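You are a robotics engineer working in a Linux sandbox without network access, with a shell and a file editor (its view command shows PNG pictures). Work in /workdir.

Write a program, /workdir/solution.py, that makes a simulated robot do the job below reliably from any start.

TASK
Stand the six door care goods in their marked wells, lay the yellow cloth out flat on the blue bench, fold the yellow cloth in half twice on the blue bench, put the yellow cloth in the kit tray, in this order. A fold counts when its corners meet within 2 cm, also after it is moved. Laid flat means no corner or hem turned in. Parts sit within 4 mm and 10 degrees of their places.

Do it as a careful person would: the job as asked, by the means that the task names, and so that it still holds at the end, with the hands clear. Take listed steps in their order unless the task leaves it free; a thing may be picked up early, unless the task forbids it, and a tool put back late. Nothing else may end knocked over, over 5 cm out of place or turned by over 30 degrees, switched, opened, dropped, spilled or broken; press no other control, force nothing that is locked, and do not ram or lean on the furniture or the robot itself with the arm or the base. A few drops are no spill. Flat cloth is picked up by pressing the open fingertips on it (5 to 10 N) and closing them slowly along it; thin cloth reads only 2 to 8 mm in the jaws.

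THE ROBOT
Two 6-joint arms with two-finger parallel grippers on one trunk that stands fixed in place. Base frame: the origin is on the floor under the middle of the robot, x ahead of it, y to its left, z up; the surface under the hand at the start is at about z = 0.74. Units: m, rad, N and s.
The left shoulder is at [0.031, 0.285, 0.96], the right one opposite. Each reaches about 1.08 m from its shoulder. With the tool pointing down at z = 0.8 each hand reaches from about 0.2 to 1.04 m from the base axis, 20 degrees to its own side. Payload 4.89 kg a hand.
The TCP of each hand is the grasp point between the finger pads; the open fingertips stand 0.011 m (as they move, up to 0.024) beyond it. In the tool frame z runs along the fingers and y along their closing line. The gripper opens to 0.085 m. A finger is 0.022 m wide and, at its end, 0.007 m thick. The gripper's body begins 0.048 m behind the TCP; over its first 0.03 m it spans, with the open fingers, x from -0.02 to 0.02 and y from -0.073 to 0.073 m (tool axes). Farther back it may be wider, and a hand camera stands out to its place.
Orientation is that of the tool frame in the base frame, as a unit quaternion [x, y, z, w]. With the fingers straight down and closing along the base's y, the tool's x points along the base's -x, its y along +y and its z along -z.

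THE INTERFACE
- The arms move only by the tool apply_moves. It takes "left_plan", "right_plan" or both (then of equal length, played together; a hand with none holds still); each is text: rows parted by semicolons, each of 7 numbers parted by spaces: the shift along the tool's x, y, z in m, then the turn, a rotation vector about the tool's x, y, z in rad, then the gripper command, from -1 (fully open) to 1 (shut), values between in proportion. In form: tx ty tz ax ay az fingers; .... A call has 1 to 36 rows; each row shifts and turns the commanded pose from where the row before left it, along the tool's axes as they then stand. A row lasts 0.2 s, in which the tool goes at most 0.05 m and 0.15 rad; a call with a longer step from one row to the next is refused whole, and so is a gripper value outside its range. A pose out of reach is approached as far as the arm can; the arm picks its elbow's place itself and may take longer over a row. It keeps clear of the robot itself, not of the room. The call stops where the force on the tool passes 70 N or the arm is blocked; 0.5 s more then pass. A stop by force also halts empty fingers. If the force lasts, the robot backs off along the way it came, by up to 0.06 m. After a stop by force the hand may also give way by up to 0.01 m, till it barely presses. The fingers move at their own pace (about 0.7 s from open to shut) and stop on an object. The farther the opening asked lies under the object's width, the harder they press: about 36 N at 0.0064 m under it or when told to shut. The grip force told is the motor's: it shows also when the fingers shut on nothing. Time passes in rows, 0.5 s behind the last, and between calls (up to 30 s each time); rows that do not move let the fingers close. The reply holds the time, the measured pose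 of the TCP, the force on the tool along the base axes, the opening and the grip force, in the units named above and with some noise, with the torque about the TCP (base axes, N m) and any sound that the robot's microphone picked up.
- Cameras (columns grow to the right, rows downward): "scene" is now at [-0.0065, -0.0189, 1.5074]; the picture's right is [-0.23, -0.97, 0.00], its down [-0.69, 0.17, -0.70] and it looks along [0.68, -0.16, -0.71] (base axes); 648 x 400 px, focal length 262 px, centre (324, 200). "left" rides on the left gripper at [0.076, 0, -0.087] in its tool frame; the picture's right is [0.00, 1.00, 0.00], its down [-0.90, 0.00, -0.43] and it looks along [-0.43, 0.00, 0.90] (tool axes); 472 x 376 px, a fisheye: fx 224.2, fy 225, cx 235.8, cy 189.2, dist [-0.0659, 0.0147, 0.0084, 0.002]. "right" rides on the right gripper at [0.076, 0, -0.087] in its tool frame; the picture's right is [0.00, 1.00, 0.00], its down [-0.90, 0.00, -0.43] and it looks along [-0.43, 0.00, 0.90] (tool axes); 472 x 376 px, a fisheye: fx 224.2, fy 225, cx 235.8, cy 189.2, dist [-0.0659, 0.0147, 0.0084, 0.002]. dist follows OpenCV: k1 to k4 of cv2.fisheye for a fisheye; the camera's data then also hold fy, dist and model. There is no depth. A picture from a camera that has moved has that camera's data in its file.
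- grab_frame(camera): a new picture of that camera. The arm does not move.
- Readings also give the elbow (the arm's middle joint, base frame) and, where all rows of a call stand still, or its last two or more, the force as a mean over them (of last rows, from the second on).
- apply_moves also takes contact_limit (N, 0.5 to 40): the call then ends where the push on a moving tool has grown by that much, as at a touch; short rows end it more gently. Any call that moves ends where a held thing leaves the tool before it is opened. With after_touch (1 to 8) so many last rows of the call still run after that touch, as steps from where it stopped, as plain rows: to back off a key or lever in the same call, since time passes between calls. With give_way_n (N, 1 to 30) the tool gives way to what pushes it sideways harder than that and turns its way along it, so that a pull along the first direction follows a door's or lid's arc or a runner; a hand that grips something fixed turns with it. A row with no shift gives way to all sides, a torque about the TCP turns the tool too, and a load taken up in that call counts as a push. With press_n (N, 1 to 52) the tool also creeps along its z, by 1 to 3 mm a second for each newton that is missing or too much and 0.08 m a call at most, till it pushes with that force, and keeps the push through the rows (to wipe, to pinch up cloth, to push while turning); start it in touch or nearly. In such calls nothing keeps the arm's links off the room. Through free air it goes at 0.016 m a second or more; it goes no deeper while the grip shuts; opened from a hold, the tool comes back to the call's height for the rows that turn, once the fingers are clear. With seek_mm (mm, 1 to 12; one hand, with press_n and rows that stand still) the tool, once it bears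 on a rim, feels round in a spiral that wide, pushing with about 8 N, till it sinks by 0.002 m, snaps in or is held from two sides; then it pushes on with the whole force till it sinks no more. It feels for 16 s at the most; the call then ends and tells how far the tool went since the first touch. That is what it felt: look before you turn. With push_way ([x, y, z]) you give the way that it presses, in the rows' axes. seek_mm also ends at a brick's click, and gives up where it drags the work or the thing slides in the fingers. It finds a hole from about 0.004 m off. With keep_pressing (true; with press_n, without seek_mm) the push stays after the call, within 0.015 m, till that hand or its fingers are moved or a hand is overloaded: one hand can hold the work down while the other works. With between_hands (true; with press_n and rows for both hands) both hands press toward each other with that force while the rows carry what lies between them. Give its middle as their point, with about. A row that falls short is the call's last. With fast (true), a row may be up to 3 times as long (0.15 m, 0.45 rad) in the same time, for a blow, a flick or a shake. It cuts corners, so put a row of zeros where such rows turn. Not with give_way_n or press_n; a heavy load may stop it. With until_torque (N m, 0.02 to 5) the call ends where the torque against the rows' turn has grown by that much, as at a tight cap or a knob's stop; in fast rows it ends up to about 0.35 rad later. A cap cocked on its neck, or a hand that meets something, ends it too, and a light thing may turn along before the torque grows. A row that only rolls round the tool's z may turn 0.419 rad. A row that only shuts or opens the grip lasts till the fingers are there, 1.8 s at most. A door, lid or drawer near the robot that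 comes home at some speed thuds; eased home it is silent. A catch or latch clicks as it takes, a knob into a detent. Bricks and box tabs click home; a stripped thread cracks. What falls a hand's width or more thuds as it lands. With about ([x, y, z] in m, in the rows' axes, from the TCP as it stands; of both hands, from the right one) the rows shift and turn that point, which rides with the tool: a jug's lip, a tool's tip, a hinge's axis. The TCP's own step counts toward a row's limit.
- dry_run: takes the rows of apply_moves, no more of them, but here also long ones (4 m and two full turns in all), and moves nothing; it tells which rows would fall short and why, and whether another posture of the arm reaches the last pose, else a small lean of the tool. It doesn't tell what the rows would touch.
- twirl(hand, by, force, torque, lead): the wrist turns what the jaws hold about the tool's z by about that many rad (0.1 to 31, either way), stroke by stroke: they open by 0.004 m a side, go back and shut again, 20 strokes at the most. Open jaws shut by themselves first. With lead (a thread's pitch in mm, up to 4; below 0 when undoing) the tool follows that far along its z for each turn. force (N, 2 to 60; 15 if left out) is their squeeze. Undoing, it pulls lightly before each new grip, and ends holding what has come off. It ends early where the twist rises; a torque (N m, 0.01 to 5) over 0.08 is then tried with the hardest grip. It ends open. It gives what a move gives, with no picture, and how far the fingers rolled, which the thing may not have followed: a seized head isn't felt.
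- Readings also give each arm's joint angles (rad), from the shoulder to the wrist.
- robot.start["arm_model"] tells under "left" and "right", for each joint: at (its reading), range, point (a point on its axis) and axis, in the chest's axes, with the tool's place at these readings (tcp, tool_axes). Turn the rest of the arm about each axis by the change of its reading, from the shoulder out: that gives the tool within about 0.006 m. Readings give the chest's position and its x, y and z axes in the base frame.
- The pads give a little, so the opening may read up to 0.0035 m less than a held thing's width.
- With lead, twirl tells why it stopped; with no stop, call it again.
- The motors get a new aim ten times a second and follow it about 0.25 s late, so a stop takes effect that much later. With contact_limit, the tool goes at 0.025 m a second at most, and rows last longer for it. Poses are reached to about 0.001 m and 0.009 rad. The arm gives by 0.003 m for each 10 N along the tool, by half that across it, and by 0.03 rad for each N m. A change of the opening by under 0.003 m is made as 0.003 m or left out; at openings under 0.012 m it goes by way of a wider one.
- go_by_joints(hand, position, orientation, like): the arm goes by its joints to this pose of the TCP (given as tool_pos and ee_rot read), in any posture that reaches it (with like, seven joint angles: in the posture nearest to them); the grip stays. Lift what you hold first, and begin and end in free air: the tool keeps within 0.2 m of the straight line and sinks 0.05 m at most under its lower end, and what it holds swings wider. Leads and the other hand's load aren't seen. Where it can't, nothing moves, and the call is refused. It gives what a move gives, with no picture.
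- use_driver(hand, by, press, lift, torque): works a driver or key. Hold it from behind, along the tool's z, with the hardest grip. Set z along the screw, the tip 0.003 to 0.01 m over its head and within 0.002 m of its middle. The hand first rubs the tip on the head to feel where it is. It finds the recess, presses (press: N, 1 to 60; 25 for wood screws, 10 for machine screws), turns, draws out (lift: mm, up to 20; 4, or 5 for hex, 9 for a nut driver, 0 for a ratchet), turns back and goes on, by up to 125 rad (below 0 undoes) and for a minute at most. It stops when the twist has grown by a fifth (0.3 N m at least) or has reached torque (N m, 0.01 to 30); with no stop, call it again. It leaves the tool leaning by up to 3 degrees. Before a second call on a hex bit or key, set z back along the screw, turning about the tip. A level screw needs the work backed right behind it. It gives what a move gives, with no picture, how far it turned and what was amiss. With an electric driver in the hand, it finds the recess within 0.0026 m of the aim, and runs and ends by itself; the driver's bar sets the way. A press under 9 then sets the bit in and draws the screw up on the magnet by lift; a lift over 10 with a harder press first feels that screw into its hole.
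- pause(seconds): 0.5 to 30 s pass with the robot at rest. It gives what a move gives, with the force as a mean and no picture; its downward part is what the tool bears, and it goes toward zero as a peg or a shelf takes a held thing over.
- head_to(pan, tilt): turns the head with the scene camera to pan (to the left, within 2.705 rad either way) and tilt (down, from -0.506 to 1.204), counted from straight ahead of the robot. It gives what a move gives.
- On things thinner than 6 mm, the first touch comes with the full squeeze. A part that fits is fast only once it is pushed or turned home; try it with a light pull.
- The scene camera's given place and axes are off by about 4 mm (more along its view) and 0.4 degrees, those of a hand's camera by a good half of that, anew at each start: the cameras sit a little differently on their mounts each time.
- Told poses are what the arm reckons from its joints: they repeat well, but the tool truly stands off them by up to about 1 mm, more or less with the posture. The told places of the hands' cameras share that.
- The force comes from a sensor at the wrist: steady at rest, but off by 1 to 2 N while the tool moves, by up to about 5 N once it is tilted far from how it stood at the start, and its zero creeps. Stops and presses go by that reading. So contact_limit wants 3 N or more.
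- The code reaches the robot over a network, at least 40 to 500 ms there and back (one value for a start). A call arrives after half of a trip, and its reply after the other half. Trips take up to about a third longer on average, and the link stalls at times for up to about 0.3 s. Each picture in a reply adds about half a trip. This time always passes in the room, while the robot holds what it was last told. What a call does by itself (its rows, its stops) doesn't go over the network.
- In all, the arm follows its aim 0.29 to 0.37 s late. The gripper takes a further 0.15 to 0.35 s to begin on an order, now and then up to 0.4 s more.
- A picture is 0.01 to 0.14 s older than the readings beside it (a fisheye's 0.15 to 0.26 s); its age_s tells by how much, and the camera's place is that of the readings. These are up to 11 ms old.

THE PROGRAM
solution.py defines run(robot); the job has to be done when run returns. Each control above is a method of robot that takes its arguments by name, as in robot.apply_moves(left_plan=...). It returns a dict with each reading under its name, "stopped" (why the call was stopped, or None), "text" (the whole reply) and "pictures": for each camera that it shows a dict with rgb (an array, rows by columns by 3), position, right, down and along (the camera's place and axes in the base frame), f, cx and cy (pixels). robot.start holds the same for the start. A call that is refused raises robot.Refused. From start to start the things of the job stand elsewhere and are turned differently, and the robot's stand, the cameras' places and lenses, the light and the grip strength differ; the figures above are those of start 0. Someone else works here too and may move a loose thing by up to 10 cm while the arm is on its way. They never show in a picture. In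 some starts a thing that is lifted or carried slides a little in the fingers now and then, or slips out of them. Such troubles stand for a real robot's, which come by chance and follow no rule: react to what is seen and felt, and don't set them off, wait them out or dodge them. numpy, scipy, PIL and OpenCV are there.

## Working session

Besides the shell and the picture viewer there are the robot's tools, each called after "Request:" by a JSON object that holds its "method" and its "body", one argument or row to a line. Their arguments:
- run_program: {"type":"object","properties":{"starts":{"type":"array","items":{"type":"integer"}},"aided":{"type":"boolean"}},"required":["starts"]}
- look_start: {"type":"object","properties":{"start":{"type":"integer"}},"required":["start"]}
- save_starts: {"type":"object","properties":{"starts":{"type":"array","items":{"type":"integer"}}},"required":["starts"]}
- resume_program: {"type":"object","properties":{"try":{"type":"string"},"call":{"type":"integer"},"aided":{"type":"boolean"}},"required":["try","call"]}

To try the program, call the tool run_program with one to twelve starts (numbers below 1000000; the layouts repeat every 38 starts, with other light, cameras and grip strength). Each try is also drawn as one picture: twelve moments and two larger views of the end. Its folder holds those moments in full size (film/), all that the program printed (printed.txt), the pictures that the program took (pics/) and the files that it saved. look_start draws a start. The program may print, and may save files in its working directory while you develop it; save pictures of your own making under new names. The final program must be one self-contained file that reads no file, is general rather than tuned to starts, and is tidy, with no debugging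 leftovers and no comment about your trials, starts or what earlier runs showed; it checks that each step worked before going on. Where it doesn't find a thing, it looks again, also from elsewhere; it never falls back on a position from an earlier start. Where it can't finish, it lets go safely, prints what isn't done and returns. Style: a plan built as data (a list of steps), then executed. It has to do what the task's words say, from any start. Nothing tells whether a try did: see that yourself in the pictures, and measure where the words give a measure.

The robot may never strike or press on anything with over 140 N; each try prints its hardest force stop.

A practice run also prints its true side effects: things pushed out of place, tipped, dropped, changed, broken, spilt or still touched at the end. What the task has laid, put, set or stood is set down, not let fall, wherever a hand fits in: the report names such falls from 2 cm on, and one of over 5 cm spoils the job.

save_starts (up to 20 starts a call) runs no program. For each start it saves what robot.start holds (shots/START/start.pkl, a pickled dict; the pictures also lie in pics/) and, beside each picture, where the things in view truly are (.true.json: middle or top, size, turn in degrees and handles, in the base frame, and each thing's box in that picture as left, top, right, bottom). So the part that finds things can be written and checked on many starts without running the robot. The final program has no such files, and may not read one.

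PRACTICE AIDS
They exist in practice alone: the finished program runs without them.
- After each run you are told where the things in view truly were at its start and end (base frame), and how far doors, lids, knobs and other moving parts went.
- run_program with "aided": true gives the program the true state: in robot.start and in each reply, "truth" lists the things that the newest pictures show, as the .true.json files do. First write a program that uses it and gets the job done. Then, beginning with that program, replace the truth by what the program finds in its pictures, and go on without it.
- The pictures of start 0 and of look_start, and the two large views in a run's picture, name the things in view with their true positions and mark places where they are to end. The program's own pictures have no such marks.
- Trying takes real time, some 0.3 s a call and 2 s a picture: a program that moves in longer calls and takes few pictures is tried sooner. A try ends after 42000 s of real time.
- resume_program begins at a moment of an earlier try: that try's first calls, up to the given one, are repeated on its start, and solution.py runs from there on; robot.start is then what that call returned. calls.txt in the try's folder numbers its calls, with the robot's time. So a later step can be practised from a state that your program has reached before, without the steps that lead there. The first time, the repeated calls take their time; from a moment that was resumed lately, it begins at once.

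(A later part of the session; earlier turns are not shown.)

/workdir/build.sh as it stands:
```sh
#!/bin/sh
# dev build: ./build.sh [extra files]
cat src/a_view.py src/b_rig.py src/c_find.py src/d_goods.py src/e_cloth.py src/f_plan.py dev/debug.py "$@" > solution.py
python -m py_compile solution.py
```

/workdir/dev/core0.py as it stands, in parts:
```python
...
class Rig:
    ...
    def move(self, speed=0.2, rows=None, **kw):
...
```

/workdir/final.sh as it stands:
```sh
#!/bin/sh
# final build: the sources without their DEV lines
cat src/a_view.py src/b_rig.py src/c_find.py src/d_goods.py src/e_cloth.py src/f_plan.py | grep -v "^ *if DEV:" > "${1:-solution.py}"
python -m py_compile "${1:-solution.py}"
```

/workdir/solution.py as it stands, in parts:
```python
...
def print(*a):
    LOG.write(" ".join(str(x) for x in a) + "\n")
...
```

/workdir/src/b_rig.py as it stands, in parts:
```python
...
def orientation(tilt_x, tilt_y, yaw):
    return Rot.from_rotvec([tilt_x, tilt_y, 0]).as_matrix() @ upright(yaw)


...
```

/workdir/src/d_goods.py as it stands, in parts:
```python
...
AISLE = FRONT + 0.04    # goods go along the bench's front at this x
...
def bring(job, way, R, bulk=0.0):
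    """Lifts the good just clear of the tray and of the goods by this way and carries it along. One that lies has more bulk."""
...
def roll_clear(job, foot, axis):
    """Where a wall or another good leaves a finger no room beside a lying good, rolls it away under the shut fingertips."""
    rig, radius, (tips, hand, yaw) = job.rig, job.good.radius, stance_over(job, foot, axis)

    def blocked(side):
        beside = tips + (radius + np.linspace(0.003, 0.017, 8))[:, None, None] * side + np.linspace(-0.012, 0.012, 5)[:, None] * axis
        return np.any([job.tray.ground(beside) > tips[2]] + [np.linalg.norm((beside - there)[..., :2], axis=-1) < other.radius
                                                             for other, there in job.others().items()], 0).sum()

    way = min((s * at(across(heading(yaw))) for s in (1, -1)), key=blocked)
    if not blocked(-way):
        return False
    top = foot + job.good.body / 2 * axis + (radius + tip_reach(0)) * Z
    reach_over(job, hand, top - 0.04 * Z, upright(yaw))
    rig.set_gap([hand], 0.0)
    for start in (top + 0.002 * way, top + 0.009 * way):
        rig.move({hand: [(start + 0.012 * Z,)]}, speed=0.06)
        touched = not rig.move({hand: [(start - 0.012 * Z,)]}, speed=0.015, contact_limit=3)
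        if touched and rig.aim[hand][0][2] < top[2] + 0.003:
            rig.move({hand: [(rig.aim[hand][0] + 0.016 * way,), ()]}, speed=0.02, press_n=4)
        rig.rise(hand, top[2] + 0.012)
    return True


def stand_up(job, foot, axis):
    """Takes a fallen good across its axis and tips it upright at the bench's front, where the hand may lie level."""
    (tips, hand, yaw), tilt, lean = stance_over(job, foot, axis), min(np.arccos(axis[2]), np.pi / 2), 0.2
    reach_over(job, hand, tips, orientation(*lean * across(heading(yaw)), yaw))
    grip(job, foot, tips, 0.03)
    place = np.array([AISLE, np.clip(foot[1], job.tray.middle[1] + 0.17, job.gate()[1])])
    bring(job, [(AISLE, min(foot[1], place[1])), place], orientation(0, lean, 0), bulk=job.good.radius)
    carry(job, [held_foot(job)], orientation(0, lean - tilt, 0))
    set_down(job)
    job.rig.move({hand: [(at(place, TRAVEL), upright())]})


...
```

```bash
cd /workdir; python - <<'EOF'
p='src/d_goods.py'; s=open(p).read()
s=s.replace("np.linspace(0.003, 0.017, 8)","np.linspace(0.003, 0.022, 9)")
s=s.replace('''    for start in (top + 0.002 * way, top + 0.009 * way):
        rig.move({hand: [(start + 0.012 * Z,)]}, speed=0.06)
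        touched = not rig.move({hand: [(start - 0.012 * Z,)]}, speed=0.015, contact_limit=3)
        if touched and rig.aim[hand][0][2] < top[2] + 0.003:
            rig.move({hand: [(rig.aim[hand][0] + 0.016 * way,), ()]}, speed=0.02, press_n=4)
''','''    for start, stroke in ((0.002, 0.007), (0.002, 0.013), (0.006, 0.018), (0.015, 0.018)):     # it rolls half of each stroke
        rig.move({hand: [(top + start * way + 0.012 * Z,)]}, speed=0.06)
        touched = not rig.move({hand: [(top + start * way - 0.012 * Z,)]}, speed=0.015, contact_limit=3)
        if touched and rig.aim[hand][0][2] < top[2] + 0.003:
            rig.move({hand: [(), (rig.aim[hand][0] + stroke * way,), ()]}, speed=0.02, press_n=4)
''')
s=s.replace('''    bring(job, [(AISLE, min(foot[1], place[1])), place], orientation(0, lean, 0), bulk=job.good.radius)
''','''    beside_tray = [(np.clip(foot[0], AISLE, 0.71), place[1] - 0.02)] * int(foot[1] < place[1])
    bring(job, [*beside_tray, place], orientation(0, lean, 0), bulk=job.good.radius)
''')
open(p,'w').write(s)
EOF
./build.sh dev/exp25.py; export OMP_NUM_THREADS=1; cat dev/fake2.py | head -60; python dev/fake2.py goods 2>&1 | tail -25
```

```text
"""Kinematic stand-in for the whole program: checks rows, reach, joints and code paths."""
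import sys,pickle,numpy as np,glob,os,builtins
from scipy.spatial.transform import Rotation as Rot
sys.path.insert(0,'/workdir/dev'); import kin
os.makedirs('/tmp/fk',exist_ok=True); os.chdir('/tmp/fk')
ns={}; exec(open('/workdir/solution.py').read(),ns); G=type('G',(),{'__getattr__':lambda s,k:ns[k]})()
np.set_printoptions(precision=3,suppress=True,linewidth=200)
class Robot:
    class Refused(Exception): pass
    thick=0.002; label=''
    def __init__(s):
        s.start=pickle.load(open('/workdir/shots/5/start.pkl','rb')); s.now={k:v for k,v in s.start.items() if k!='pictures'}
        s.arm={h:kin.Arm(s.start,h) for h in ('left','right')}
        for h,a in s.arm.items(): a.ik(a.tcp,a.R0)
    def pause(s,**k): return s.now
    def grab_frame(s,camera): return dict(pictures={camera:s.start['pictures'][camera]})
    def apply_moves(s,**k):
        s.now=dict(s.now,stopped=None); hs=[h for h in ('left','right') if h+'_plan' in k]; warn={}
        for rows in zip(*[k[h+'_plan'].split(';') for h in hs]):
            if 'contact_limit' in k and len(hs)==2 and abs(s.now['left_tool_pos'][1]-s.now['right_tool_pos'][1])>0.25: s.now['stopped']='touch'; break
            for h,r in zip(hs,rows):
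                p=np.array(s.now[h+'_tool_pos']); R=Rot.from_quat(s.now[h+'_ee_rot'])
                r=np.array(r.split(),float); assert np.linalg.norm(r[:3])<=0.05 and np.linalg.norm(r[3:6])<=0.15,(r,s.label)
                p=p+R.apply(r[:3]); R=R*Rot.from_rotvec(r[3:6]); m=ns['posture'](h,p,R.as_matrix())[1]; e,room,j=s.arm[h].ik(p,R.as_matrix())
                if m<0.012: warn['REACH'+h]=min(warn.get('REACH'+h,(9,)),(round(m,3),p.round(3).tolist()))
                if room<0.03: warn['JOINT'+h]=min(warn.get('JOINT'+h,(9,)),(round(room,3),j,p.round(3).tolist()))
                s.now[h+'_tool_pos']=p; s.now[h+'_ee_rot']=R.as_quat(); s.now[h+'_grip_width']=max(s.thick,(1-r[6])/2*0.085); s.now[h+'_grasp_force']=20
            d=kin.gap(*s.arm.values())
            if d<0.045: warn['ARMS']=min(warn.get('ARMS',(9,)),(round(d,3),np.round(s.now['left_tool_pos'],3).tolist(),np.round(s.now['right_tool_pos'],3).tolist()))
        if k.get('contact_limit')==4: s.now['stopped']='touch'
        for w,v in warn.items(): print(s.label,w,*v)
        rows=k[hs[0]+'_plan'].split(';'); assert len(rows)<=36
        s.now['t']+=0.2*len(rows)+0.7
        return s.now
def make(y=-0.33):
    r=Robot(); job=G.Job(r); job.rig.look=lambda c:None; ns['DEV']=None
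    job.tray=G.Tray.__new__(G.Tray); job.tray.middle=np.array([.798,y]); job.tray.turn=0; job.lane=y+.24
    return r,job
if 'goods' in sys.argv:
  for ty in (-.33,-.23):
    for xy in ((.70,0),(.82,-.06),(.82,.08),(.62,0),(.62,.2),(.62,.45),(.8,.42),(.65,.6),(.8,.8),(.62,.85),(.75,-.2)):
      for yaw in (0,1.57,-1.57,3.1,-3.1):
        r,job=make(ty); good=job.good=G.STICKS[0]; r.thick=2*good.radius; r.label=f"{ty} {xy} {yaw}"
        for h in G.HANDS: G.park(job,h)
        foot=np.array([xy[0],ty+xy[1],.752]); job.feet={good:foot}
        G.stand_up(job,foot,G.at(G.heading(yaw)))
  print('held',job.feet,r.arm['right'].rng)
if 'cloth' in sys.argv:
  class Sq:
    def __init__(s,x0,x1,y0,y1,sh):
        s.corners=s.tips=s.inside=np.array([[x0,y1],[x1,y1],[x1,y0],[x0,y0]]); s.middle=s.corners.mean(0); s.sh=sh; s.blunt=np.zeros(4); s.area=1
    def shape(s,*a): return s.sh
    def near_corners(s): return list(s.corners[[0,3]])
  for ty in (-.33,-.23):
    r,job=make(ty); L=G.LANE; nxt=[None]
    def Out(view,z,window=None,least=0,beside=None):
        if window is not None: x,y=window[0]+0.03,(window[2]+window[3])/2; return Sq(x,x+.1,y,y,'')
        return nxt[0]
    ns['Outline']=Out
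    flat,wide,long,quarter=Sq(.605,.897,L-.146,L+.146,'flat'),Sq(.6,.746,L-.146,L+.146,'wide'),Sq(.596,.888,L-.045,L+.105,'long'),Sq(.602,.75,L-.05,L+.1,'quarter')
-0.23 (0.82, 0.08) 0 REACHright 0.009 [0.853, -0.15, 0.93]
-0.23 (0.62, 0.45) 0 JOINTleft 0.017 4 [0.573, 0.2, 0.774]
-0.23 (0.62, 0.45) 1.57 JOINTleft 0.017 4 [0.573, 0.2, 0.774]
-0.23 (0.65, 0.6) 0 JOINTleft 0.017 4 [0.573, 0.2, 0.774]
-0.23 (0.65, 0.6) 1.57 JOINTleft 0.017 4 [0.573, 0.2, 0.774]
-0.23 (0.65, 0.6) -1.57 JOINTleft 0.017 4 [0.573, 0.2, 0.774]
-0.23 (0.65, 0.6) 3.1 JOINTleft 0.017 4 [0.573, 0.2, 0.773]
-0.23 (0.65, 0.6) -3.1 JOINTleft 0.017 4 [0.573, 0.2, 0.773]
-0.23 (0.8, 0.8) 0 JOINTleft 0.017 4 [0.573, 0.2, 0.774]
-0.23 (0.8, 0.8) 1.57 JOINTleft 0.017 4 [0.573, 0.2, 0.774]
-0.23 (0.8, 0.8) -1.57 JOINTleft 0.017 4 [0.573, 0.2, 0.774]
-0.23 (0.8, 0.8) 3.1 JOINTleft 0.017 4 [0.573, 0.2, 0.774]
-0.23 (0.8, 0.8) -3.1 JOINTleft 0.017 4 [0.573, 0.2, 0.774]
-0.23 (0.62, 0.85) 0 JOINTleft 0.017 4 [0.573, 0.2, 0.774]
-0.23 (0.62, 0.85) 1.57 JOINTleft 0.017 4 [0.573, 0.2, 0.774]
-0.23 (0.62, 0.85) -1.57 JOINTleft 0.017 4 [0.573, 0.2, 0.774]
-0.23 (0.62, 0.85) 3.1 JOINTleft 0.017 4 [0.573, 0.2, 0.774]
-0.23 (0.62, 0.85) -3.1 JOINTleft 0.017 4 [0.573, 0.2, 0.774]
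held {Good(name='white wax stick', colours=('white', 'white', 'beige', 'red', 'brown'), radius=0.009, height=0.055, body=0.055, grip=0.033, cap=0.0): array([ 0.63, -0.06,  0.74])} [[-2.967  2.967]
 [-1.658  1.955]
 [ 0.     0.   ]
 [ 0.035  2.862]
 [-1.152  4.765]
 [-2.967  2.967]
 [-3.054  3.054]]
```

Request:
{"method": "run_program", "body": {
  "starts": [50,44,57,58,60],
  "aided": true
}}

```text
start 50: the program ran to its end; ended at 1029 s after 549 calls; force stops 0; side effects: none; picture: runs/043_start50/film.png
truly, at the start (base frame, m): white wax stick middle [0.758, 0.427, 0.767], turned -10.0 degrees; beige wax stick middle [0.708, 0.171, 0.767], turned 99.0 degrees; red wax stick middle [0.846, 0.144, 0.767], turned -57.0 degrees; brown wax stick middle [0.829, 0.437, 0.767], turned -154.0 degrees; door oil bottle middle [0.848, 0.195, 0.78], turned -13.0 degrees; green wax tin middle [0.711, 0.279, 0.757], turned -48.0 degrees; yellow cloth middle [0.838, -0.074, 0.755], its own corners [[0.781, -0.032, 0.741], [0.746, -0.087, 0.75], [0.926, -0.108, 0.741], [0.862, 0.012, 0.741]], 27% lying open; blue bench top [0.84, -0.08, 0.74], turned -90.0 degrees; kit tray top [0.762, -0.33, 0.746], turned -90.0 degrees; kit tray middle [0.795, -0.33, 0.755], turned -90.0 degrees
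truly, at the end (base frame, m): white wax stick middle [0.758, 0.427, 0.767], turned -10.0 degrees; beige wax stick middle [0.897, -0.265, 0.773], turned -99.0 degrees; red wax stick middle [0.896, -0.295, 0.773], turned 18.0 degrees; brown wax stick middle [0.829, 0.437, 0.767], turned -154.0 degrees; door oil bottle middle [0.895, -0.364, 0.786], turned 82.0 degrees; green wax tin middle [0.896, -0.411, 0.763], turned -43.0 degrees; yellow cloth middle [0.838, -0.074, 0.755], its own corners [[0.781, -0.032, 0.741], [0.746, -0.087, 0.75], [0.926, -0.108, 0.741], [0.862, 0.012, 0.741]], 27% lying open; blue bench top [0.84, -0.08, 0.74], turned -90.0 degrees; kit tray top [0.757, -0.327, 0.746], turned -90.0 degrees; kit tray middle [0.79, -0.328, 0.755], turned -90.0 degrees; care kit leaflet middle [0.987, 0.3, 0.873], turned -90.0 degrees

start 44: the program ran to its end; ended at 884 s after 398 calls; force stops 0; side effects: none; picture: runs/043_start44/film.png
truly, at the start (base frame, m): white wax stick middle [0.641, 0.253, 0.767], turned -125.0 degrees; beige wax stick middle [0.845, 0.302, 0.767], turned 173.0 degrees; red wax stick middle [0.698, 0.157, 0.767], turned -52.0 degrees; brown wax stick middle [0.732, 0.301, 0.767], turned 48.0 degrees; door oil bottle middle [0.84, 0.136, 0.78], turned -47.0 degrees; green wax tin middle [0.806, 0.383, 0.757], turned -6.0 degrees; yellow cloth middle [0.776, -0.054, 0.757], its own corners [[0.72, 0.011, 0.741], [0.675, -0.03, 0.755], [0.845, -0.099, 0.741], [0.847, 0.01, 0.741]], 30% lying open; kit tray top [0.762, -0.33, 0.746], turned -90.0 degrees; kit tray middle [0.795, -0.33, 0.755], turned -90.0 degrees
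truly, at the end (base frame, m): white wax stick middle [0.898, -0.233, 0.773], turned 26.0 degrees; beige wax stick middle [0.845, 0.302, 0.767], turned 173.0 degrees; red wax stick middle [0.898, -0.296, 0.773], turned 120.0 degrees; brown wax stick middle [0.732, 0.301, 0.767], turned 48.0 degrees; door oil bottle middle [0.898, -0.363, 0.786], turned -135.0 degrees; green wax tin middle [0.806, 0.383, 0.757], turned -6.0 degrees; yellow cloth middle [0.776, -0.054, 0.757], its own corners [[0.72, 0.011, 0.741], [0.675, -0.03, 0.755], [0.845, -0.099, 0.741], [0.847, 0.01, 0.741]], 30% lying open; blue bench top [0.84, -0.08, 0.74], turned -90.0 degrees; kit tray top [0.759, -0.327, 0.746], turned -90.0 degrees; kit tray middle [0.792, -0.327, 0.755], turned -90.0 degrees; care kit leaflet middle [0.987, 0.295, 0.873], turned -89.0 degrees

start 57: the program ran to its end; ended at 923 s after 496 calls; force stops 0; side effects: none; picture: runs/043_start57/film.png
truly, at the start (base frame, m): white wax stick middle [0.801, 0.109, 0.767], turned -131.0 degrees; beige wax stick middle [0.652, 0.368, 0.767], turned -116.0 degrees; red wax stick middle [0.827, 0.36, 0.767], turned -169.0 degrees; brown wax stick middle [0.703, 0.346, 0.767], turned -142.0 degrees; door oil bottle middle [0.78, 0.43, 0.78], turned 64.0 degrees; green wax tin middle [0.729, 0.213, 0.757], turned -49.0 degrees; yellow cloth middle [0.859, -0.047, 0.756], its own corners [[0.769, -0.003, 0.741], [0.77, -0.076, 0.77], [0.958, -0.081, 0.741], [0.861, 0.039, 0.749]], 29% lying open; blue bench top [0.84, -0.08, 0.74], turned -90.0 degrees; kit tray top [0.762, -0.33, 0.746], turned -90.0 degrees; care kit leaflet middle [0.954, 0.293, 0.873], turned -91.0 degrees; kit tray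 middle [0.795, -0.33, 0.755], turned -90.0 degrees
truly, at the end (base frame, m): white wax stick middle [0.9, -0.234, 0.773], turned 44.0 degrees; beige wax stick middle [0.9, -0.265, 0.773], turned -116.0 degrees; red wax stick middle [0.899, -0.297, 0.773], turned -168.0 degrees; brown wax stick middle [0.9, -0.328, 0.773], turned 174.0 degrees; door oil bottle middle [0.899, -0.364, 0.786], turned 171.0 degrees; green wax tin middle [0.9, -0.411, 0.763], turned -48.0 degrees; yellow cloth middle [0.859, -0.047, 0.756], its own corners [[0.769, -0.003, 0.741], [0.77, -0.076, 0.77], [0.958, -0.081, 0.741], [0.861, 0.039, 0.749]], 29% lying open; blue bench top [0.84, -0.08, 0.74], turned -90.0 degrees; kit tray top [0.761, -0.328, 0.746], turned -90.0 degrees; kit tray middle [0.794, -0.328, 0.755], turned -90.0 degrees; care kit leaflet middle [0.954, 0.293, 0.873], turned -91.0 degrees

start 58: the program ran to its end; ended at 859 s after 404 calls; force stops 0; side effects: none; picture: runs/043_start58/film.png
truly, at the start (base frame, m): white wax stick middle [0.742, 0.336, 0.767], turned 145.0 degrees; beige wax stick middle [0.63, 0.332, 0.767], turned 95.0 degrees; red wax stick middle [0.677, 0.357, 0.767], turned -67.0 degrees; brown wax stick middle [0.816, 0.381, 0.767], turned 94.0 degrees; door oil bottle middle [0.804, 0.081, 0.78], turned 44.0 degrees; green wax tin middle [0.719, 0.1, 0.757], turned -37.0 degrees; yellow cloth middle [0.864, -0.058, 0.756], its own corners [[0.804, 0.007, 0.741], [0.757, -0.053, 0.752], [0.95, -0.097, 0.741], [0.949, 0.017, 0.741]], 29% lying open; blue bench top [0.84, -0.08, 0.74], turned -90.0 degrees; kit tray top [0.762, -0.33, 0.746], turned -90.0 degrees; kit tray middle [0.795, -0.33,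 0.755], turned -90.0 degrees; care kit leaflet middle [0.969, 0.304, 0.873], turned -90.0 degrees
truly, at the end (base frame, m): white wax stick middle [0.9, -0.234, 0.773], turned 151.0 degrees; beige wax stick middle [0.899, -0.265, 0.773], turned 63.0 degrees; red wax stick middle [0.677, 0.357, 0.767], turned -67.0 degrees; brown wax stick middle [0.816, 0.381, 0.767], turned 94.0 degrees; door oil bottle middle [0.9, -0.364, 0.786], turned 136.0 degrees; green wax tin middle [0.899, -0.412, 0.763], turned 12.0 degrees; yellow cloth middle [0.864, -0.058, 0.756], its own corners [[0.804, 0.007, 0.741], [0.757, -0.053, 0.752], [0.95, -0.097, 0.741], [0.949, 0.017, 0.741]], 29% lying open; blue bench top [0.84, -0.08, 0.74], turned -90.0 degrees; kit tray top [0.76, -0.328, 0.746], turned -90.0 degrees; kit tray middle [0.793, -0.328, 0.755], turned -90.0 degrees; care kit leaflet middle [0.969, 0.304, 0.873], turned -90.0 degrees

start 60: the program ran to its end; ended at 781 s after 435 calls; force stops 0; side effects: none; picture: runs/043_start60/film.png
truly, at the start (base frame, m): white wax stick middle [0.652, 0.042, 0.767], turned 76.0 degrees; beige wax stick middle [0.685, 0.422, 0.767], turned -149.0 degrees; red wax stick middle [0.763, 0.09, 0.767], turned 4.0 degrees; brown wax stick middle [0.699, 0.178, 0.767], turned -63.0 degrees; door oil bottle middle [0.798, 0.294, 0.78], turned -113.0 degrees; green wax tin middle [0.707, 0.255, 0.757], turned 25.0 degrees; yellow cloth middle [0.86, -0.025, 0.757], its own corners [[0.763, 0.044, 0.741], [0.757, -0.031, 0.749], [0.95, -0.068, 0.741], [0.958, 0.046, 0.741]], 29% lying open; blue bench top [0.84, -0.08, 0.74], turned -90.0 degrees; kit tray top [0.762, -0.33, 0.746], turned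 -90.0 degrees; care kit leaflet middle [0.987, 0.3, 0.873], turned -90.0 degrees; kit tray middle [0.795, -0.33, 0.755], turned -90.0 degrees
truly, at the end (base frame, m): white wax stick middle [0.9, -0.238, 0.773], turned -39.0 degrees; beige wax stick middle [0.685, 0.422, 0.767], turned -149.0 degrees; red wax stick middle [0.9, -0.3, 0.773], turned 4.0 degrees; brown wax stick middle [0.9, -0.331, 0.773], turned -80.0 degrees; door oil bottle middle [0.901, -0.369, 0.786], turned -2.0 degrees; green wax tin middle [0.901, -0.415, 0.763], turned 26.0 degrees; yellow cloth middle [0.86, -0.025, 0.757], its own corners [[0.763, 0.044, 0.741], [0.757, -0.031, 0.749], [0.95, -0.068, 0.741], [0.958, 0.046, 0.741]], 29% lying open; blue bench top [0.84, -0.08, 0.74], turned -90.0 degrees; kit tray top [0.762, -0.333, 0.746], turned -90.0 degrees; kit tray middle [0.795, -0.333, 0.755], turned -90.0 degrees; care kit leaflet middle [0.987, 0.3, 0.873], turned -90.0 degrees
```

```bash
cd /workdir; for s in 50 44 57 58 60; do echo $s $(grep -cE "^WALLTEST" runs/043_start$s/log.txt) $(grep -E "^RESCUED|GIVEUP|TROUBLE" runs/043_start$s/log.txt | cut -c1-60 | tr '\n' ';'); grep -E "^BYWALL|^REFOUND|standup" runs/043_start$s/log.txt | sed -E "s/^BYWALL ([-0-9.]{6}).*/\n  BY \1/; s/^REFOUND.*'centre': \[([^]]*)\].*/[\1]/; s/== standup/UP/" | tr '\n' ' ' | sed 's/  BY/\n  BY/g'; echo; done
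```

```text
50 3 RESCUED after 1;TROUBLE stopped in row 9 (right hand): the held thing left t;TROUBLE stopped in row 4 (right hand): the held thing left t;TROUBLE stopped in row 17 (right hand): the held thing left ;RESCUED after 4;TROUBLE the door oil bottle is not in the jaws;RESCUED after 2;
 
  BY -0.002 [0.848, -0.328, 0.755] [0.822, -0.328, 0.755] UP [0.668, 0.204, 0.757] [0.665, 0.104, 0.757]  
  BY -0.002 [0.671, -0.329, 0.755] [0.697, -0.329, 0.755] UP [0.706, -0.254, 0.755] UP [0.816, -0.296, 0.755] UP [0.813, -0.29, 0.773]  
  BY 3.4694 [0.776, -0.237, 0.761] [0.776, -0.26, 0.761] [0.776, -0.26, 0.761] UP 
44 3 RESCUED after 1;RESCUED after 1;RESCUED after 1;
 
  BY -0.002 [0.767, -0.23, 0.755] [0.767, -0.256, 0.755] UP  
  BY -0.002 [0.765, -0.23, 0.755] [0.765, -0.255, 0.755] UP  
  BY -0.002 [0.679, -0.314, 0.761] [0.697, -0.315, 0.761] [0.746, -0.315, 0.761] UP 
57 3 RESCUED after 1;RESCUED after 1;RESCUED after 1;
 
  BY -0.001 [0.764, -0.429, 0.755] [0.764, -0.401, 0.755] UP  
  BY -0.001 [0.764, -0.429, 0.755] [0.76, -0.403, 0.755] UP  
  BY -0.001 [0.746, -0.238, 0.761] [0.739, -0.275, 0.761] UP 
58 3 TROUBLE stopped in row 13 (right hand): the held thing left ;RESCUED after 2;TROUBLE stopped in row 13 (right hand): the held thing left ;RESCUED after 2;SETUP TROUBLE stopped in row 4 (right hand): the held thing ;RESCUED after 1;
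 
  BY -0.001 [0.765, -0.237, 0.761] [0.756, -0.264, 0.761] UP [0.72, -0.268, 0.761] UP  
  BY -0.001 [0.674, -0.329, 0.755] [0.696, -0.329, 0.755] UP [0.719, -0.268, 0.773] [0.64, 0.1, 0.767] 
60 3 RESCUED after 1;RESCUED after 1;RESCUED after 1;
 
  BY -0.001 [0.762, -0.43, 0.755] [0.763, -0.405, 0.755] UP  
  BY -0.001 [0.765, -0.43, 0.755] [0.763, -0.405, 0.755] UP  
  BY -0.000 [0.842, -0.344, 0.761] [0.805, -0.343, 0.761] UP 
```

```bash
cd /workdir; ./final.sh; grep -nE "DEV|KNOWN|TRUTH|truth|tag\(|open\(|start[0-9]|run [0-9]" solution.py; wc solution.py; python -m pyflakes solution.py 2>&1 | head; awk 'length>140' solution.py | wc -l; python - <<'EOF'
import ast,builtins
t=ast.parse(open('/workdir/solution.py').read())
names={n.id for n in ast.walk(t) if isinstance(n,ast.Name) and isinstance(n.ctx,ast.Load)}|{n.attr for n in ast.walk(t) if isinstance(n,ast.Attribute)}
defs={n.name for n in ast.walk(t) if isinstance(n,(ast.FunctionDef,ast.ClassDef))}
stores={n.id for n in ast.walk(t) if isinstance(n,ast.Name) and isinstance(n.ctx,ast.Store)}
args={n.arg for n in ast.walk(t) if isinstance(n,ast.arg)}
print('unused defs',defs-names); print('unused stores',stores-names); print('unused args',args-names)
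print('undefined',{n.id for n in ast.walk(t) if isinstance(n,ast.Name)}-defs-stores-args-set(dir(builtins)))
EOF
cp -r src dev/src_044
```

```text
 1356  8204 64573 solution.py
python3.13: No module named pyflakes
0
unused defs {'run', '__init__'}
unused stores {'_'}
unused args set()
undefined {'ndimage', 'cv2', 'dataclass', 'trouble', 'np', 'optimize', 'suppress', 'refusal', 'Rot'}
```

Request:
{"method": "run_program", "body": {
  "starts": [112,113,114,115,116,117,118,119,120,121,122,123]
}}

```text
start 112: the program ran to its end; ended at 810 s after 444 calls; force stops 0; side effects: none; picture: runs/044_start112/film.png
truly, at the start (base frame, m): white wax stick middle [0.725, 0.39, 0.767], turned 84.0 degrees; beige wax stick middle [0.661, 0.415, 0.767], turned -130.0 degrees; red wax stick middle [0.844, 0.344, 0.767], turned -139.0 degrees; brown wax stick middle [0.7, 0.229, 0.767], turned -139.0 degrees; door oil bottle middle [0.786, 0.442, 0.78], turned 154.0 degrees; green wax tin middle [0.768, 0.329, 0.757], turned -34.0 degrees; yellow cloth middle [0.875, -0.027, 0.755], its own corners [[0.805, 0.032, 0.741], [0.779, -0.057, 0.75], [0.972, -0.076, 0.741], [0.909, 0.049, 0.742]], 29% lying open; blue bench top [0.84, -0.08, 0.74], turned -90.0 degrees; kit tray top [0.762, -0.33, 0.746], turned -90.0 degrees; kit tray middle [0.795, -0.33, 0.755], turned -90.0 degrees
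truly, at the end (base frame, m): white wax stick middle [0.902, -0.236, 0.773], turned 84.0 degrees; beige wax stick middle [0.902, -0.267, 0.773], turned -132.0 degrees; red wax stick middle [0.902, -0.298, 0.773], turned -140.0 degrees; brown wax stick middle [0.902, -0.329, 0.773], turned -140.0 degrees; door oil bottle middle [0.902, -0.366, 0.786], turned 156.0 degrees; green wax tin middle [0.9, -0.413, 0.763], turned -34.0 degrees; yellow cloth middle [0.759, -0.329, 0.749], its own corners [[0.691, -0.4, 0.749], [0.692, -0.4, 0.747], [0.692, -0.403, 0.748], [0.689, -0.399, 0.748]], 26% lying open; blue bench top [0.84, -0.08, 0.74], turned -90.0 degrees; kit tray top [0.762, -0.329, 0.746], turned -90.0 degrees; kit tray middle [0.795, -0.329, 0.755], turned -90.0 degrees; care kit leaflet middle [0.987, 0.3, 0.873], turned -90.0 degrees

start 113: the program ran to its end; ended at 790 s after 452 calls; force stops 0; side effects: none; picture: runs/044_start113/film.png
truly, at the start (base frame, m): white wax stick middle [0.754, 0.413, 0.767], turned 34.0 degrees; beige wax stick middle [0.794, 0.298, 0.767], turned 69.0 degrees; red wax stick middle [0.662, 0.283, 0.767], turned 88.0 degrees; brown wax stick middle [0.698, 0.463, 0.767], turned -149.0 degrees; door oil bottle middle [0.749, 0.136, 0.78], turned -93.0 degrees; green wax tin middle [0.689, 0.227, 0.757], turned 41.0 degrees; yellow cloth middle [0.795, -0.054, 0.756], its own corners [[0.715, 0.005, 0.741], [0.699, -0.073, 0.749], [0.888, -0.096, 0.741], [0.837, 0.044, 0.741]], 28% lying open; blue bench top [0.84, -0.08, 0.74], turned -90.0 degrees; kit tray top [0.762, -0.33, 0.746], turned -90.0 degrees; kit tray middle [0.795, -0.33, 0.755], turned -90.0 degrees
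truly, at the end (base frame, m): white wax stick middle [0.901, -0.236, 0.773], turned 33.0 degrees; beige wax stick middle [0.901, -0.267, 0.773], turned 65.0 degrees; red wax stick middle [0.901, -0.298, 0.773], turned 88.0 degrees; brown wax stick middle [0.901, -0.329, 0.773], turned -147.0 degrees; door oil bottle middle [0.901, -0.366, 0.786], turned -91.0 degrees; green wax tin middle [0.899, -0.414, 0.763], turned 44.0 degrees; yellow cloth middle [0.756, -0.332, 0.749], its own corners [[0.686, -0.4, 0.749], [0.686, -0.401, 0.747], [0.686, -0.402, 0.748], [0.683, -0.4, 0.748]], 26% lying open; blue bench top [0.84, -0.08, 0.74], turned -90.0 degrees; kit tray top [0.761, -0.329, 0.746], turned -90.0 degrees; kit tray middle [0.794, -0.329, 0.755], turned -90.0 degrees; care kit leaflet middle [0.959, 0.305, 0.873], turned -92.0 degrees

start 114: the program ran to its end; ended at 794 s after 419 calls; force stops 0; side effects: none; picture: runs/044_start114/film.png
truly, at the start (base frame, m): white wax stick middle [0.744, 0.108, 0.767], turned 76.0 degrees; beige wax stick middle [0.73, 0.176, 0.767], turned 12.0 degrees; red wax stick middle [0.764, 0.327, 0.767], turned 148.0 degrees; brown wax stick middle [0.705, 0.312, 0.767], turned -165.0 degrees; door oil bottle middle [0.688, 0.37, 0.78], turned -162.0 degrees; green wax tin middle [0.659, 0.184, 0.757], turned -47.0 degrees; yellow cloth middle [0.873, -0.061, 0.756], its own corners [[0.787, -0.009, 0.742], [0.779, -0.093, 0.75], [0.965, -0.078, 0.741], [0.93, 0.036, 0.741]], 27% lying open; blue bench top [0.84, -0.08, 0.74], turned -90.0 degrees; kit tray top [0.762, -0.33, 0.746], turned -90.0 degrees; care kit leaflet middle [0.976, 0.297, 0.873], turned -89.0 degrees; kit tray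 middle [0.795, -0.33, 0.755], turned -90.0 degrees
truly, at the end (base frame, m): white wax stick middle [0.903, -0.238, 0.773], turned 73.0 degrees; beige wax stick middle [0.903, -0.269, 0.773], turned 5.0 degrees; red wax stick middle [0.903, -0.3, 0.773], turned 149.0 degrees; brown wax stick middle [0.903, -0.331, 0.773], turned -165.0 degrees; door oil bottle middle [0.903, -0.368, 0.786], turned -163.0 degrees; green wax tin middle [0.901, -0.415, 0.763], turned -48.0 degrees; yellow cloth middle [0.758, -0.332, 0.749], its own corners [[0.692, -0.403, 0.75], [0.689, -0.402, 0.747], [0.688, -0.405, 0.749], [0.687, -0.401, 0.749]], 24% lying open; blue bench top [0.84, -0.08, 0.74], turned -90.0 degrees; kit tray top [0.763, -0.33, 0.746], turned -90.0 degrees; kit tray middle [0.796, -0.33, 0.755], turned -90.0 degrees; care kit leaflet middle [0.976, 0.297, 0.873], turned -89.0 degrees

start 115: the program ran to its end; ended at 825 s after 452 calls; force stops 0; side effects: none; picture: runs/044_start115/film.png
truly, at the start (base frame, m): white wax stick middle [0.658, 0.097, 0.767], turned 109.0 degrees; beige wax stick middle [0.803, 0.363, 0.767], turned -48.0 degrees; red wax stick middle [0.765, 0.333, 0.767], turned 7.0 degrees; brown wax stick middle [0.771, 0.115, 0.767], turned -96.0 degrees; door oil bottle middle [0.666, 0.402, 0.78], turned 154.0 degrees; green wax tin middle [0.81, 0.231, 0.757], turned 30.0 degrees; yellow cloth middle [0.868, -0.049, 0.76], its own corners [[0.805, -0.012, 0.741], [0.777, -0.068, 0.75], [0.967, -0.059, 0.743], [0.924, 0.031, 0.748]], 24% lying open; blue bench top [0.84, -0.08, 0.74], turned -90.0 degrees; kit tray top [0.762, -0.33, 0.746], turned -90.0 degrees; kit tray middle [0.795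, -0.33, 0.755], turned -90.0 degrees; care kit leaflet middle [0.987, 0.3, 0.873], turned -90.0 degrees
truly, at the end (base frame, m): white wax stick middle [0.901, -0.238, 0.773], turned 110.0 degrees; beige wax stick middle [0.901, -0.268, 0.773], turned -48.0 degrees; red wax stick middle [0.901, -0.299, 0.773], turned 6.0 degrees; brown wax stick middle [0.9, -0.329, 0.773], turned -95.0 degrees; door oil bottle middle [0.901, -0.366, 0.786], turned 153.0 degrees; green wax tin middle [0.9, -0.414, 0.763], turned 29.0 degrees; yellow cloth middle [0.757, -0.331, 0.749], its own corners [[0.69, -0.407, 0.747], [0.686, -0.398, 0.747], [0.687, -0.404, 0.747], [0.692, -0.404, 0.749]], 26% lying open; blue bench top [0.84, -0.08, 0.74], turned -90.0 degrees; kit tray top [0.762, -0.331, 0.746], turned -90.0 degrees; kit tray middle [0.795, -0.331, 0.755], turned -90.0 degrees; care kit leaflet middle [0.987, 0.3, 0.873], turned -90.0 degrees
a corner of the cloth is not flat

start 116: the program ran to its end; ended at 1187 s after 588 calls; force stops 0; side effects: none; picture: runs/044_start116/film.png
truly, at the start (base frame, m): white wax stick middle [0.797, 0.242, 0.767], turned -97.0 degrees; beige wax stick middle [0.739, 0.277, 0.767], turned 25.0 degrees; red wax stick middle [0.671, 0.471, 0.767], turned -143.0 degrees; brown wax stick middle [0.745, 0.168, 0.767], turned -6.0 degrees; door oil bottle middle [0.844, 0.196, 0.78], turned -95.0 degrees; green wax tin middle [0.771, 0.427, 0.757], turned 77.0 degrees; yellow cloth middle [0.795, -0.069, 0.755], its own corners [[0.709, -0.049, 0.741], [0.695, -0.117, 0.749], [0.876, -0.064, 0.741], [0.849, 0.038, 0.748]], 32% lying open; blue bench top [0.84, -0.08, 0.74], turned -90.0 degrees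; kit tray top [0.762, -0.33, 0.746], turned -90.0 degrees
truly, at the end (base frame, m): white wax stick middle [0.902, -0.237, 0.773], turned -100.0 degrees; beige wax stick middle [0.902, -0.268, 0.773], turned 24.0 degrees; red wax stick middle [0.902, -0.299, 0.773], turned -139.0 degrees; brown wax stick middle [0.902, -0.33, 0.773], turned -8.0 degrees; door oil bottle middle [0.902, -0.367, 0.786], turned -95.0 degrees; green wax tin middle [0.901, -0.415, 0.763], turned 79.0 degrees; yellow cloth middle [0.757, -0.332, 0.749], its own corners [[0.687, -0.403, 0.753], [0.685, -0.4, 0.753], [0.686, -0.402, 0.747], [0.685, -0.401, 0.747]], 25% lying open; blue bench top [0.84, -0.08, 0.74], turned -90.0 degrees; kit tray top [0.762, -0.33, 0.746], turned -90.0 degrees; kit tray middle [0.795, -0.33, 0.755], turned -90.0 degrees; care kit leaflet middle [0.99, 0.298, 0.873], turned -89.0 degrees
lay the cloth out flat: the cloth does not lie flat yet
lay the cloth out flat: a hand has missed the cloth or a layer of it
a corner of the cloth is not flat
lay the cloth out flat: the cloth does not lie flat yet
a corner of the cloth is not flat

start 117: the program ran to its end; ended at 855 s after 470 calls; force stops 0; side effects: none; picture: runs/044_start117/film.png
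truly, at the start (base frame, m): white wax stick middle [0.753, 0.373, 0.767], turned 31.0 degrees; beige wax stick middle [0.704, 0.142, 0.767], turned -77.0 degrees; red wax stick middle [0.811, 0.284, 0.767], turned -136.0 degrees; brown wax stick middle [0.76, 0.188, 0.767], turned 13.0 degrees; door oil bottle middle [0.796, 0.063, 0.78], turned 169.0 degrees; green wax tin middle [0.638, 0.333, 0.757], turned -1.0 degrees; yellow cloth middle [0.826, -0.051, 0.757], its own corners [[0.76, 0.028, 0.741], [0.723, -0.044, 0.75], [0.907, -0.117, 0.741], [0.86, 0.028, 0.748]], 30% lying open; blue bench top [0.84, -0.08, 0.74], turned -90.0 degrees; kit tray top [0.762, -0.33, 0.746], turned -90.0 degrees; kit tray middle [0.795, -0.33, 0.755], turned -90.0 degrees
truly, at the end (base frame, m): white wax stick middle [0.901, -0.237, 0.773], turned 32.0 degrees; beige wax stick middle [0.901, -0.268, 0.773], turned -76.0 degrees; red wax stick middle [0.901, -0.299, 0.773], turned -138.0 degrees; brown wax stick middle [0.9, -0.33, 0.773], turned 11.0 degrees; door oil bottle middle [0.9, -0.368, 0.786], turned 171.0 degrees; green wax tin middle [0.898, -0.415, 0.763], turned -3.0 degrees; yellow cloth middle [0.753, -0.328, 0.749], its own corners [[0.683, -0.4, 0.749], [0.686, -0.395, 0.75], [0.684, -0.4, 0.747], [0.685, -0.4, 0.748]], 27% lying open; blue bench top [0.84, -0.08, 0.74], turned -90.0 degrees; kit tray top [0.76, -0.33, 0.746], turned -90.0 degrees; kit tray middle [0.793, -0.33, 0.755], turned -90.0 degrees; care kit leaflet middle [0.989, 0.293, 0.873], turned -89.0 degrees
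lay the cloth out flat: the cloth does not lie flat yet

start 118: the program ran to its end; ended at 946 s after 470 calls; force stops 0; side effects: none; picture: runs/044_start118/film.png
truly, at the start (base frame, m): white wax stick middle [0.82, 0.348, 0.767], turned -83.0 degrees; beige wax stick middle [0.751, 0.383, 0.767], turned -8.0 degrees; red wax stick middle [0.736, 0.305, 0.767], turned -149.0 degrees; brown wax stick middle [0.803, 0.266, 0.767], turned -114.0 degrees; door oil bottle middle [0.751, 0.456, 0.78], turned 20.0 degrees; green wax tin middle [0.677, 0.27, 0.757], turned 14.0 degrees; yellow cloth middle [0.811, -0.033, 0.755], its own corners [[0.724, 0.029, 0.741], [0.707, -0.052, 0.749], [0.887, -0.078, 0.741], [0.89, 0.059, 0.741]], 36% lying open; blue bench top [0.84, -0.08, 0.74], turned -90.0 degrees; kit tray top [0.762, -0.33, 0.746], turned -90.0 degrees
truly, at the end (base frame, m): white wax stick middle [0.901, -0.237, 0.773], turned -88.0 degrees; beige wax stick middle [0.901, -0.268, 0.773], turned -10.0 degrees; red wax stick middle [0.901, -0.299, 0.773], turned -147.0 degrees; brown wax stick middle [0.901, -0.33, 0.773], turned -117.0 degrees; door oil bottle middle [0.901, -0.367, 0.786], turned 22.0 degrees; green wax tin middle [0.898, -0.414, 0.763], turned 15.0 degrees; yellow cloth middle [0.757, -0.332, 0.749], its own corners [[0.69, -0.403, 0.749], [0.688, -0.403, 0.747], [0.688, -0.405, 0.748], [0.687, -0.403, 0.748]], 26% lying open; blue bench top [0.84, -0.08, 0.74], turned -90.0 degrees; kit tray top [0.761, -0.33, 0.746], turned -90.0 degrees; kit tray middle [0.794, -0.33, 0.755], turned -90.0 degrees; care kit leaflet middle [0.954, 0.301, 0.873], turned -91.0 degrees
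stand good 1 of 6 in its well: the green wax tin is not in the jaws
stand good 4 of 6 in its well: stopped in row 4 (left hand): the held thing left the tool; the commanded pose is now the measured one

start 119: the program ran to its end; ended at 1015 s after 485 calls; force stops 0; side effects: none; picture: runs/044_start119/film.png
truly, at the start (base frame, m): white wax stick middle [0.793, 0.209, 0.767], turned -104.0 degrees; beige wax stick middle [0.789, 0.348, 0.767], turned -106.0 degrees; red wax stick middle [0.678, 0.265, 0.767], turned 48.0 degrees; brown wax stick middle [0.823, 0.45, 0.767], turned -98.0 degrees; door oil bottle middle [0.838, 0.254, 0.78], turned 2.0 degrees; green wax tin middle [0.717, 0.356, 0.757], turned -126.0 degrees; yellow cloth middle [0.799, -0.073, 0.757], its own corners [[0.697, -0.037, 0.741], [0.706, -0.121, 0.749], [0.876, -0.061, 0.741], [0.825, 0.031, 0.741]], 30% lying open; blue bench top [0.84, -0.08, 0.74], turned -90.0 degrees; kit tray top [0.762, -0.33, 0.746], turned -90.0 degrees; kit tray middle [0.795, -0.33, 0.755], turned -90.0 degrees
truly, at the end (base frame, m): white wax stick middle [0.9, -0.236, 0.773], turned -96.0 degrees; beige wax stick middle [0.9, -0.267, 0.773], turned -103.0 degrees; red wax stick middle [0.9, -0.298, 0.773], turned 46.0 degrees; brown wax stick middle [0.9, -0.329, 0.773], turned -97.0 degrees; door oil bottle middle [0.899, -0.366, 0.786], turned 3.0 degrees; green wax tin middle [0.897, -0.414, 0.763], turned -118.0 degrees; yellow cloth middle [0.756, -0.331, 0.749], its own corners [[0.689, -0.403, 0.751], [0.69, -0.407, 0.747], [0.683, -0.402, 0.749], [0.692, -0.404, 0.749]], 27% lying open; blue bench top [0.84, -0.08, 0.74], turned -90.0 degrees;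 kit tray top [0.76, -0.329, 0.746], turned -90.0 degrees; kit tray middle [0.793, -0.329, 0.755], turned -90.0 degrees; care kit leaflet middle [0.986, 0.307, 0.873], turned -88.0 degrees
fold the cloth in half: stopped in row 8 (left hand): the held thing left the tool; the commanded pose is now the measured one

start 120: the program ran to its end; ended at 821 s after 438 calls; force stops 0; side effects: none; picture: runs/044_start120/film.png
truly, at the start (base frame, m): white wax stick middle [0.641, 0.253, 0.767], turned -125.0 degrees; beige wax stick middle [0.845, 0.302, 0.767], turned 173.0 degrees; red wax stick middle [0.698, 0.157, 0.767], turned -52.0 degrees; brown wax stick middle [0.732, 0.301, 0.767], turned 48.0 degrees; door oil bottle middle [0.84, 0.136, 0.78], turned -47.0 degrees; green wax tin middle [0.806, 0.383, 0.757], turned -6.0 degrees; yellow cloth middle [0.776, -0.054, 0.757], its own corners [[0.72, 0.011, 0.741], [0.675, -0.03, 0.755], [0.845, -0.099, 0.741], [0.847, 0.01, 0.741]], 30% lying open; blue bench top [0.84, -0.08, 0.74], turned -90.0 degrees; kit tray top [0.762, -0.33, 0.746], turned -90.0 degrees; kit tray middle [0.795, -0.33, 0.755], turned -90.0 degrees; care kit leaflet middle [0.987, 0.295, 0.873], turned -89.0 degrees
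truly, at the end (base frame, m): white wax stick middle [0.904, -0.238, 0.773], turned -123.0 degrees; beige wax stick middle [0.904, -0.269, 0.773], turned 166.0 degrees; red wax stick middle [0.904, -0.3, 0.773], turned -43.0 degrees; brown wax stick middle [0.904, -0.331, 0.773], turned 47.0 degrees; door oil bottle middle [0.903, -0.368, 0.786], turned 148.0 degrees; green wax tin middle [0.901, -0.415, 0.763], turned -9.0 degrees; yellow cloth middle [0.76, -0.332, 0.749], its own corners [[0.691, -0.406, 0.752], [0.691, -0.398, 0.747], [0.69, -0.402, 0.748], [0.689, -0.403, 0.749]], 26% lying open; blue bench top [0.84, -0.08, 0.74], turned -90.0 degrees; kit tray top [0.763, -0.33, 0.746], turned -90.0 degrees; kit tray middle [0.796, -0.33, 0.755], turned -90.0 degrees; care kit leaflet middle [0.987, 0.295, 0.873], turned -89.0 degrees
stand good 3 of 6 in its well: stopped in row 3 (left hand): the held thing left the tool; the commanded pose is now the measured one

start 121: the program ran to its end; ended at 839 s after 449 calls; force stops 0; side effects: none; picture: runs/044_start121/film.png
truly, at the start (base frame, m): white wax stick middle [0.767, 0.113, 0.767], turned -114.0 degrees; beige wax stick middle [0.675, 0.371, 0.767], turned 87.0 degrees; red wax stick middle [0.655, 0.121, 0.767], turned -24.0 degrees; brown wax stick middle [0.783, 0.411, 0.767], turned -86.0 degrees; door oil bottle middle [0.628, 0.305, 0.78], turned -171.0 degrees; green wax tin middle [0.812, 0.268, 0.757], turned 61.0 degrees; yellow cloth middle [0.806, -0.082, 0.757], its own corners [[0.749, -0.001, 0.741], [0.704, -0.057, 0.76], [0.869, -0.134, 0.741], [0.896, -0.017, 0.741]], 33% lying open; blue bench top [0.84, -0.08, 0.74], turned -90.0 degrees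; kit tray top [0.762, -0.33, 0.746], turned -90.0 degrees; care kit leaflet middle [0.987, 0.3, 0.873], turned -90.0 degrees; kit tray middle [0.795, -0.33, 0.755], turned -90.0 degrees
truly, at the end (base frame, m): white wax stick middle [0.901, -0.236, 0.773], turned -113.0 degrees; beige wax stick middle [0.902, -0.267, 0.773], turned 81.0 degrees; red wax stick middle [0.901, -0.298, 0.773], turned -26.0 degrees; brown wax stick middle [0.902, -0.329, 0.773], turned -86.0 degrees; door oil bottle middle [0.901, -0.365, 0.786], turned -170.0 degrees; green wax tin middle [0.899, -0.413, 0.763], turned 63.0 degrees; yellow cloth middle [0.758, -0.33, 0.749], its own corners [[0.689, -0.4, 0.75], [0.687, -0.399, 0.747], [0.687, -0.4, 0.748], [0.686, -0.401, 0.749]], 26% lying open; blue bench top [0.84, -0.08, 0.74], turned -90.0 degrees; kit tray top [0.762, -0.329, 0.746], turned -90.0 degrees; kit tray middle [0.795, -0.329, 0.755], turned -90.0 degrees; care kit leaflet middle [0.987, 0.3, 0.873], turned -90.0 degrees
stand good 5 of 6 in its well: stopped in row 6 (right hand): the held thing left the tool; the commanded pose is now the measured one

start 122: the program ran to its end; ended at 920 s after 502 calls; force stops 0; side effects: none; picture: runs/044_start122/film.png
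truly, at the start (base frame, m): white wax stick middle [0.834, 0.462, 0.767], turned 29.0 degrees; beige wax stick middle [0.702, 0.337, 0.767], turned -79.0 degrees; red wax stick middle [0.672, 0.289, 0.767], turned 105.0 degrees; brown wax stick middle [0.823, 0.19, 0.767], turned 12.0 degrees; door oil bottle middle [0.8, 0.385, 0.78], turned -54.0 degrees; green wax tin middle [0.725, 0.161, 0.757], turned -67.0 degrees; yellow cloth middle [0.853, -0.085, 0.758], its own corners [[0.762, -0.021, 0.748], [0.752, -0.105, 0.745], [0.945, -0.111, 0.741], [0.87, -0.01, 0.745]], 30% lying open; kit tray top [0.762, -0.33, 0.746], turned -90.0 degrees; kit tray middle [0.795, -0.33, 0.755], turned -90.0 degrees
truly, at the end (base frame, m): white wax stick middle [0.902, -0.239, 0.773], turned 29.0 degrees; beige wax stick middle [0.902, -0.27, 0.773], turned -83.0 degrees; red wax stick middle [0.902, -0.301, 0.773], turned 100.0 degrees; brown wax stick middle [0.901, -0.332, 0.773], turned 12.0 degrees; door oil bottle middle [0.901, -0.369, 0.786], turned 33.0 degrees; green wax tin middle [0.899, -0.416, 0.763], turned -65.0 degrees; yellow cloth middle [0.76, -0.33, 0.749], its own corners [[0.688, -0.403, 0.749], [0.697, -0.402, 0.747], [0.692, -0.404, 0.747], [0.691, -0.402, 0.748]], 26% lying open; blue bench top [0.84, -0.08, 0.74], turned -90.0 degrees; kit tray top [0.762, -0.331, 0.746], turned -90.0 degrees; kit tray middle [0.795, -0.331, 0.755], turned -90.0 degrees; care kit leaflet middle [0.985, 0.295, 0.873], turned -92.0 degrees
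stand good 2 of 6 in its well: stopped in row 4 (left hand): the held thing left the tool; the commanded pose is now the measured one
stand good 4 of 6 in its well: stopped in row 10 (right hand): the held thing left the tool; the commanded pose is now the measured one
stand good 5 of 6 in its well: stopped in row 13 (left hand): the held thing left the tool; the commanded pose is now the measured one
stand good 6 of 6 in its well: stopped in row 19 (left hand): the held thing left the tool; the commanded pose is now the measured one

start 123: the program ran to its end; ended at 865 s after 488 calls; force stops 0; side effects: none; picture: runs/044_start123/film.png
truly, at the start (base frame, m): white wax stick middle [0.795, 0.071, 0.767], turned -113.0 degrees; beige wax stick middle [0.855, 0.363, 0.767], turned -17.0 degrees; red wax stick middle [0.63, 0.454, 0.767], turned -72.0 degrees; brown wax stick middle [0.673, 0.136, 0.767], turned -60.0 degrees; door oil bottle middle [0.832, 0.285, 0.78], turned 96.0 degrees; green wax tin middle [0.785, 0.392, 0.757], turned 31.0 degrees; yellow cloth middle [0.886, -0.052, 0.755], its own corners [[0.821, -0.018, 0.741], [0.792, -0.089, 0.749], [0.977, -0.053, 0.741], [0.882, 0.028, 0.741]], 27% lying open; blue bench top [0.84, -0.08, 0.74], turned -90.0 degrees; kit tray top [0.762, -0.33, 0.746], turned -90.0 degrees; kit tray middle [0.795, -0.33, 0.755], turned -90.0 degrees; care kit leaflet middle [0.987, 0.3, 0.873], turned -90.0 degrees
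truly, at the end (base frame, m): white wax stick middle [0.902, -0.238, 0.773], turned -114.0 degrees; beige wax stick middle [0.902, -0.269, 0.773], turned -15.0 degrees; red wax stick middle [0.902, -0.3, 0.773], turned -72.0 degrees; brown wax stick middle [0.902, -0.331, 0.773], turned -63.0 degrees; door oil bottle middle [0.902, -0.368, 0.786], turned 95.0 degrees; green wax tin middle [0.899, -0.416, 0.763], turned 26.0 degrees; yellow cloth middle [0.757, -0.33, 0.749], its own corners [[0.687, -0.403, 0.751], [0.693, -0.404, 0.747], [0.689, -0.404, 0.747], [0.691, -0.403, 0.749]], 26% lying open; blue bench top [0.84, -0.08, 0.74], turned -90.0 degrees; kit tray top [0.762, -0.33, 0.746], turned -90.0 degrees; kit tray middle [0.795, -0.33, 0.755], turned -90.0 degrees; care kit leaflet middle [0.987, 0.3, 0.873], turned -90.0 degrees
a corner of the cloth is not flat
lay the cloth out flat: the cloth does not lie flat yet
a corner of the cloth is not flat
```

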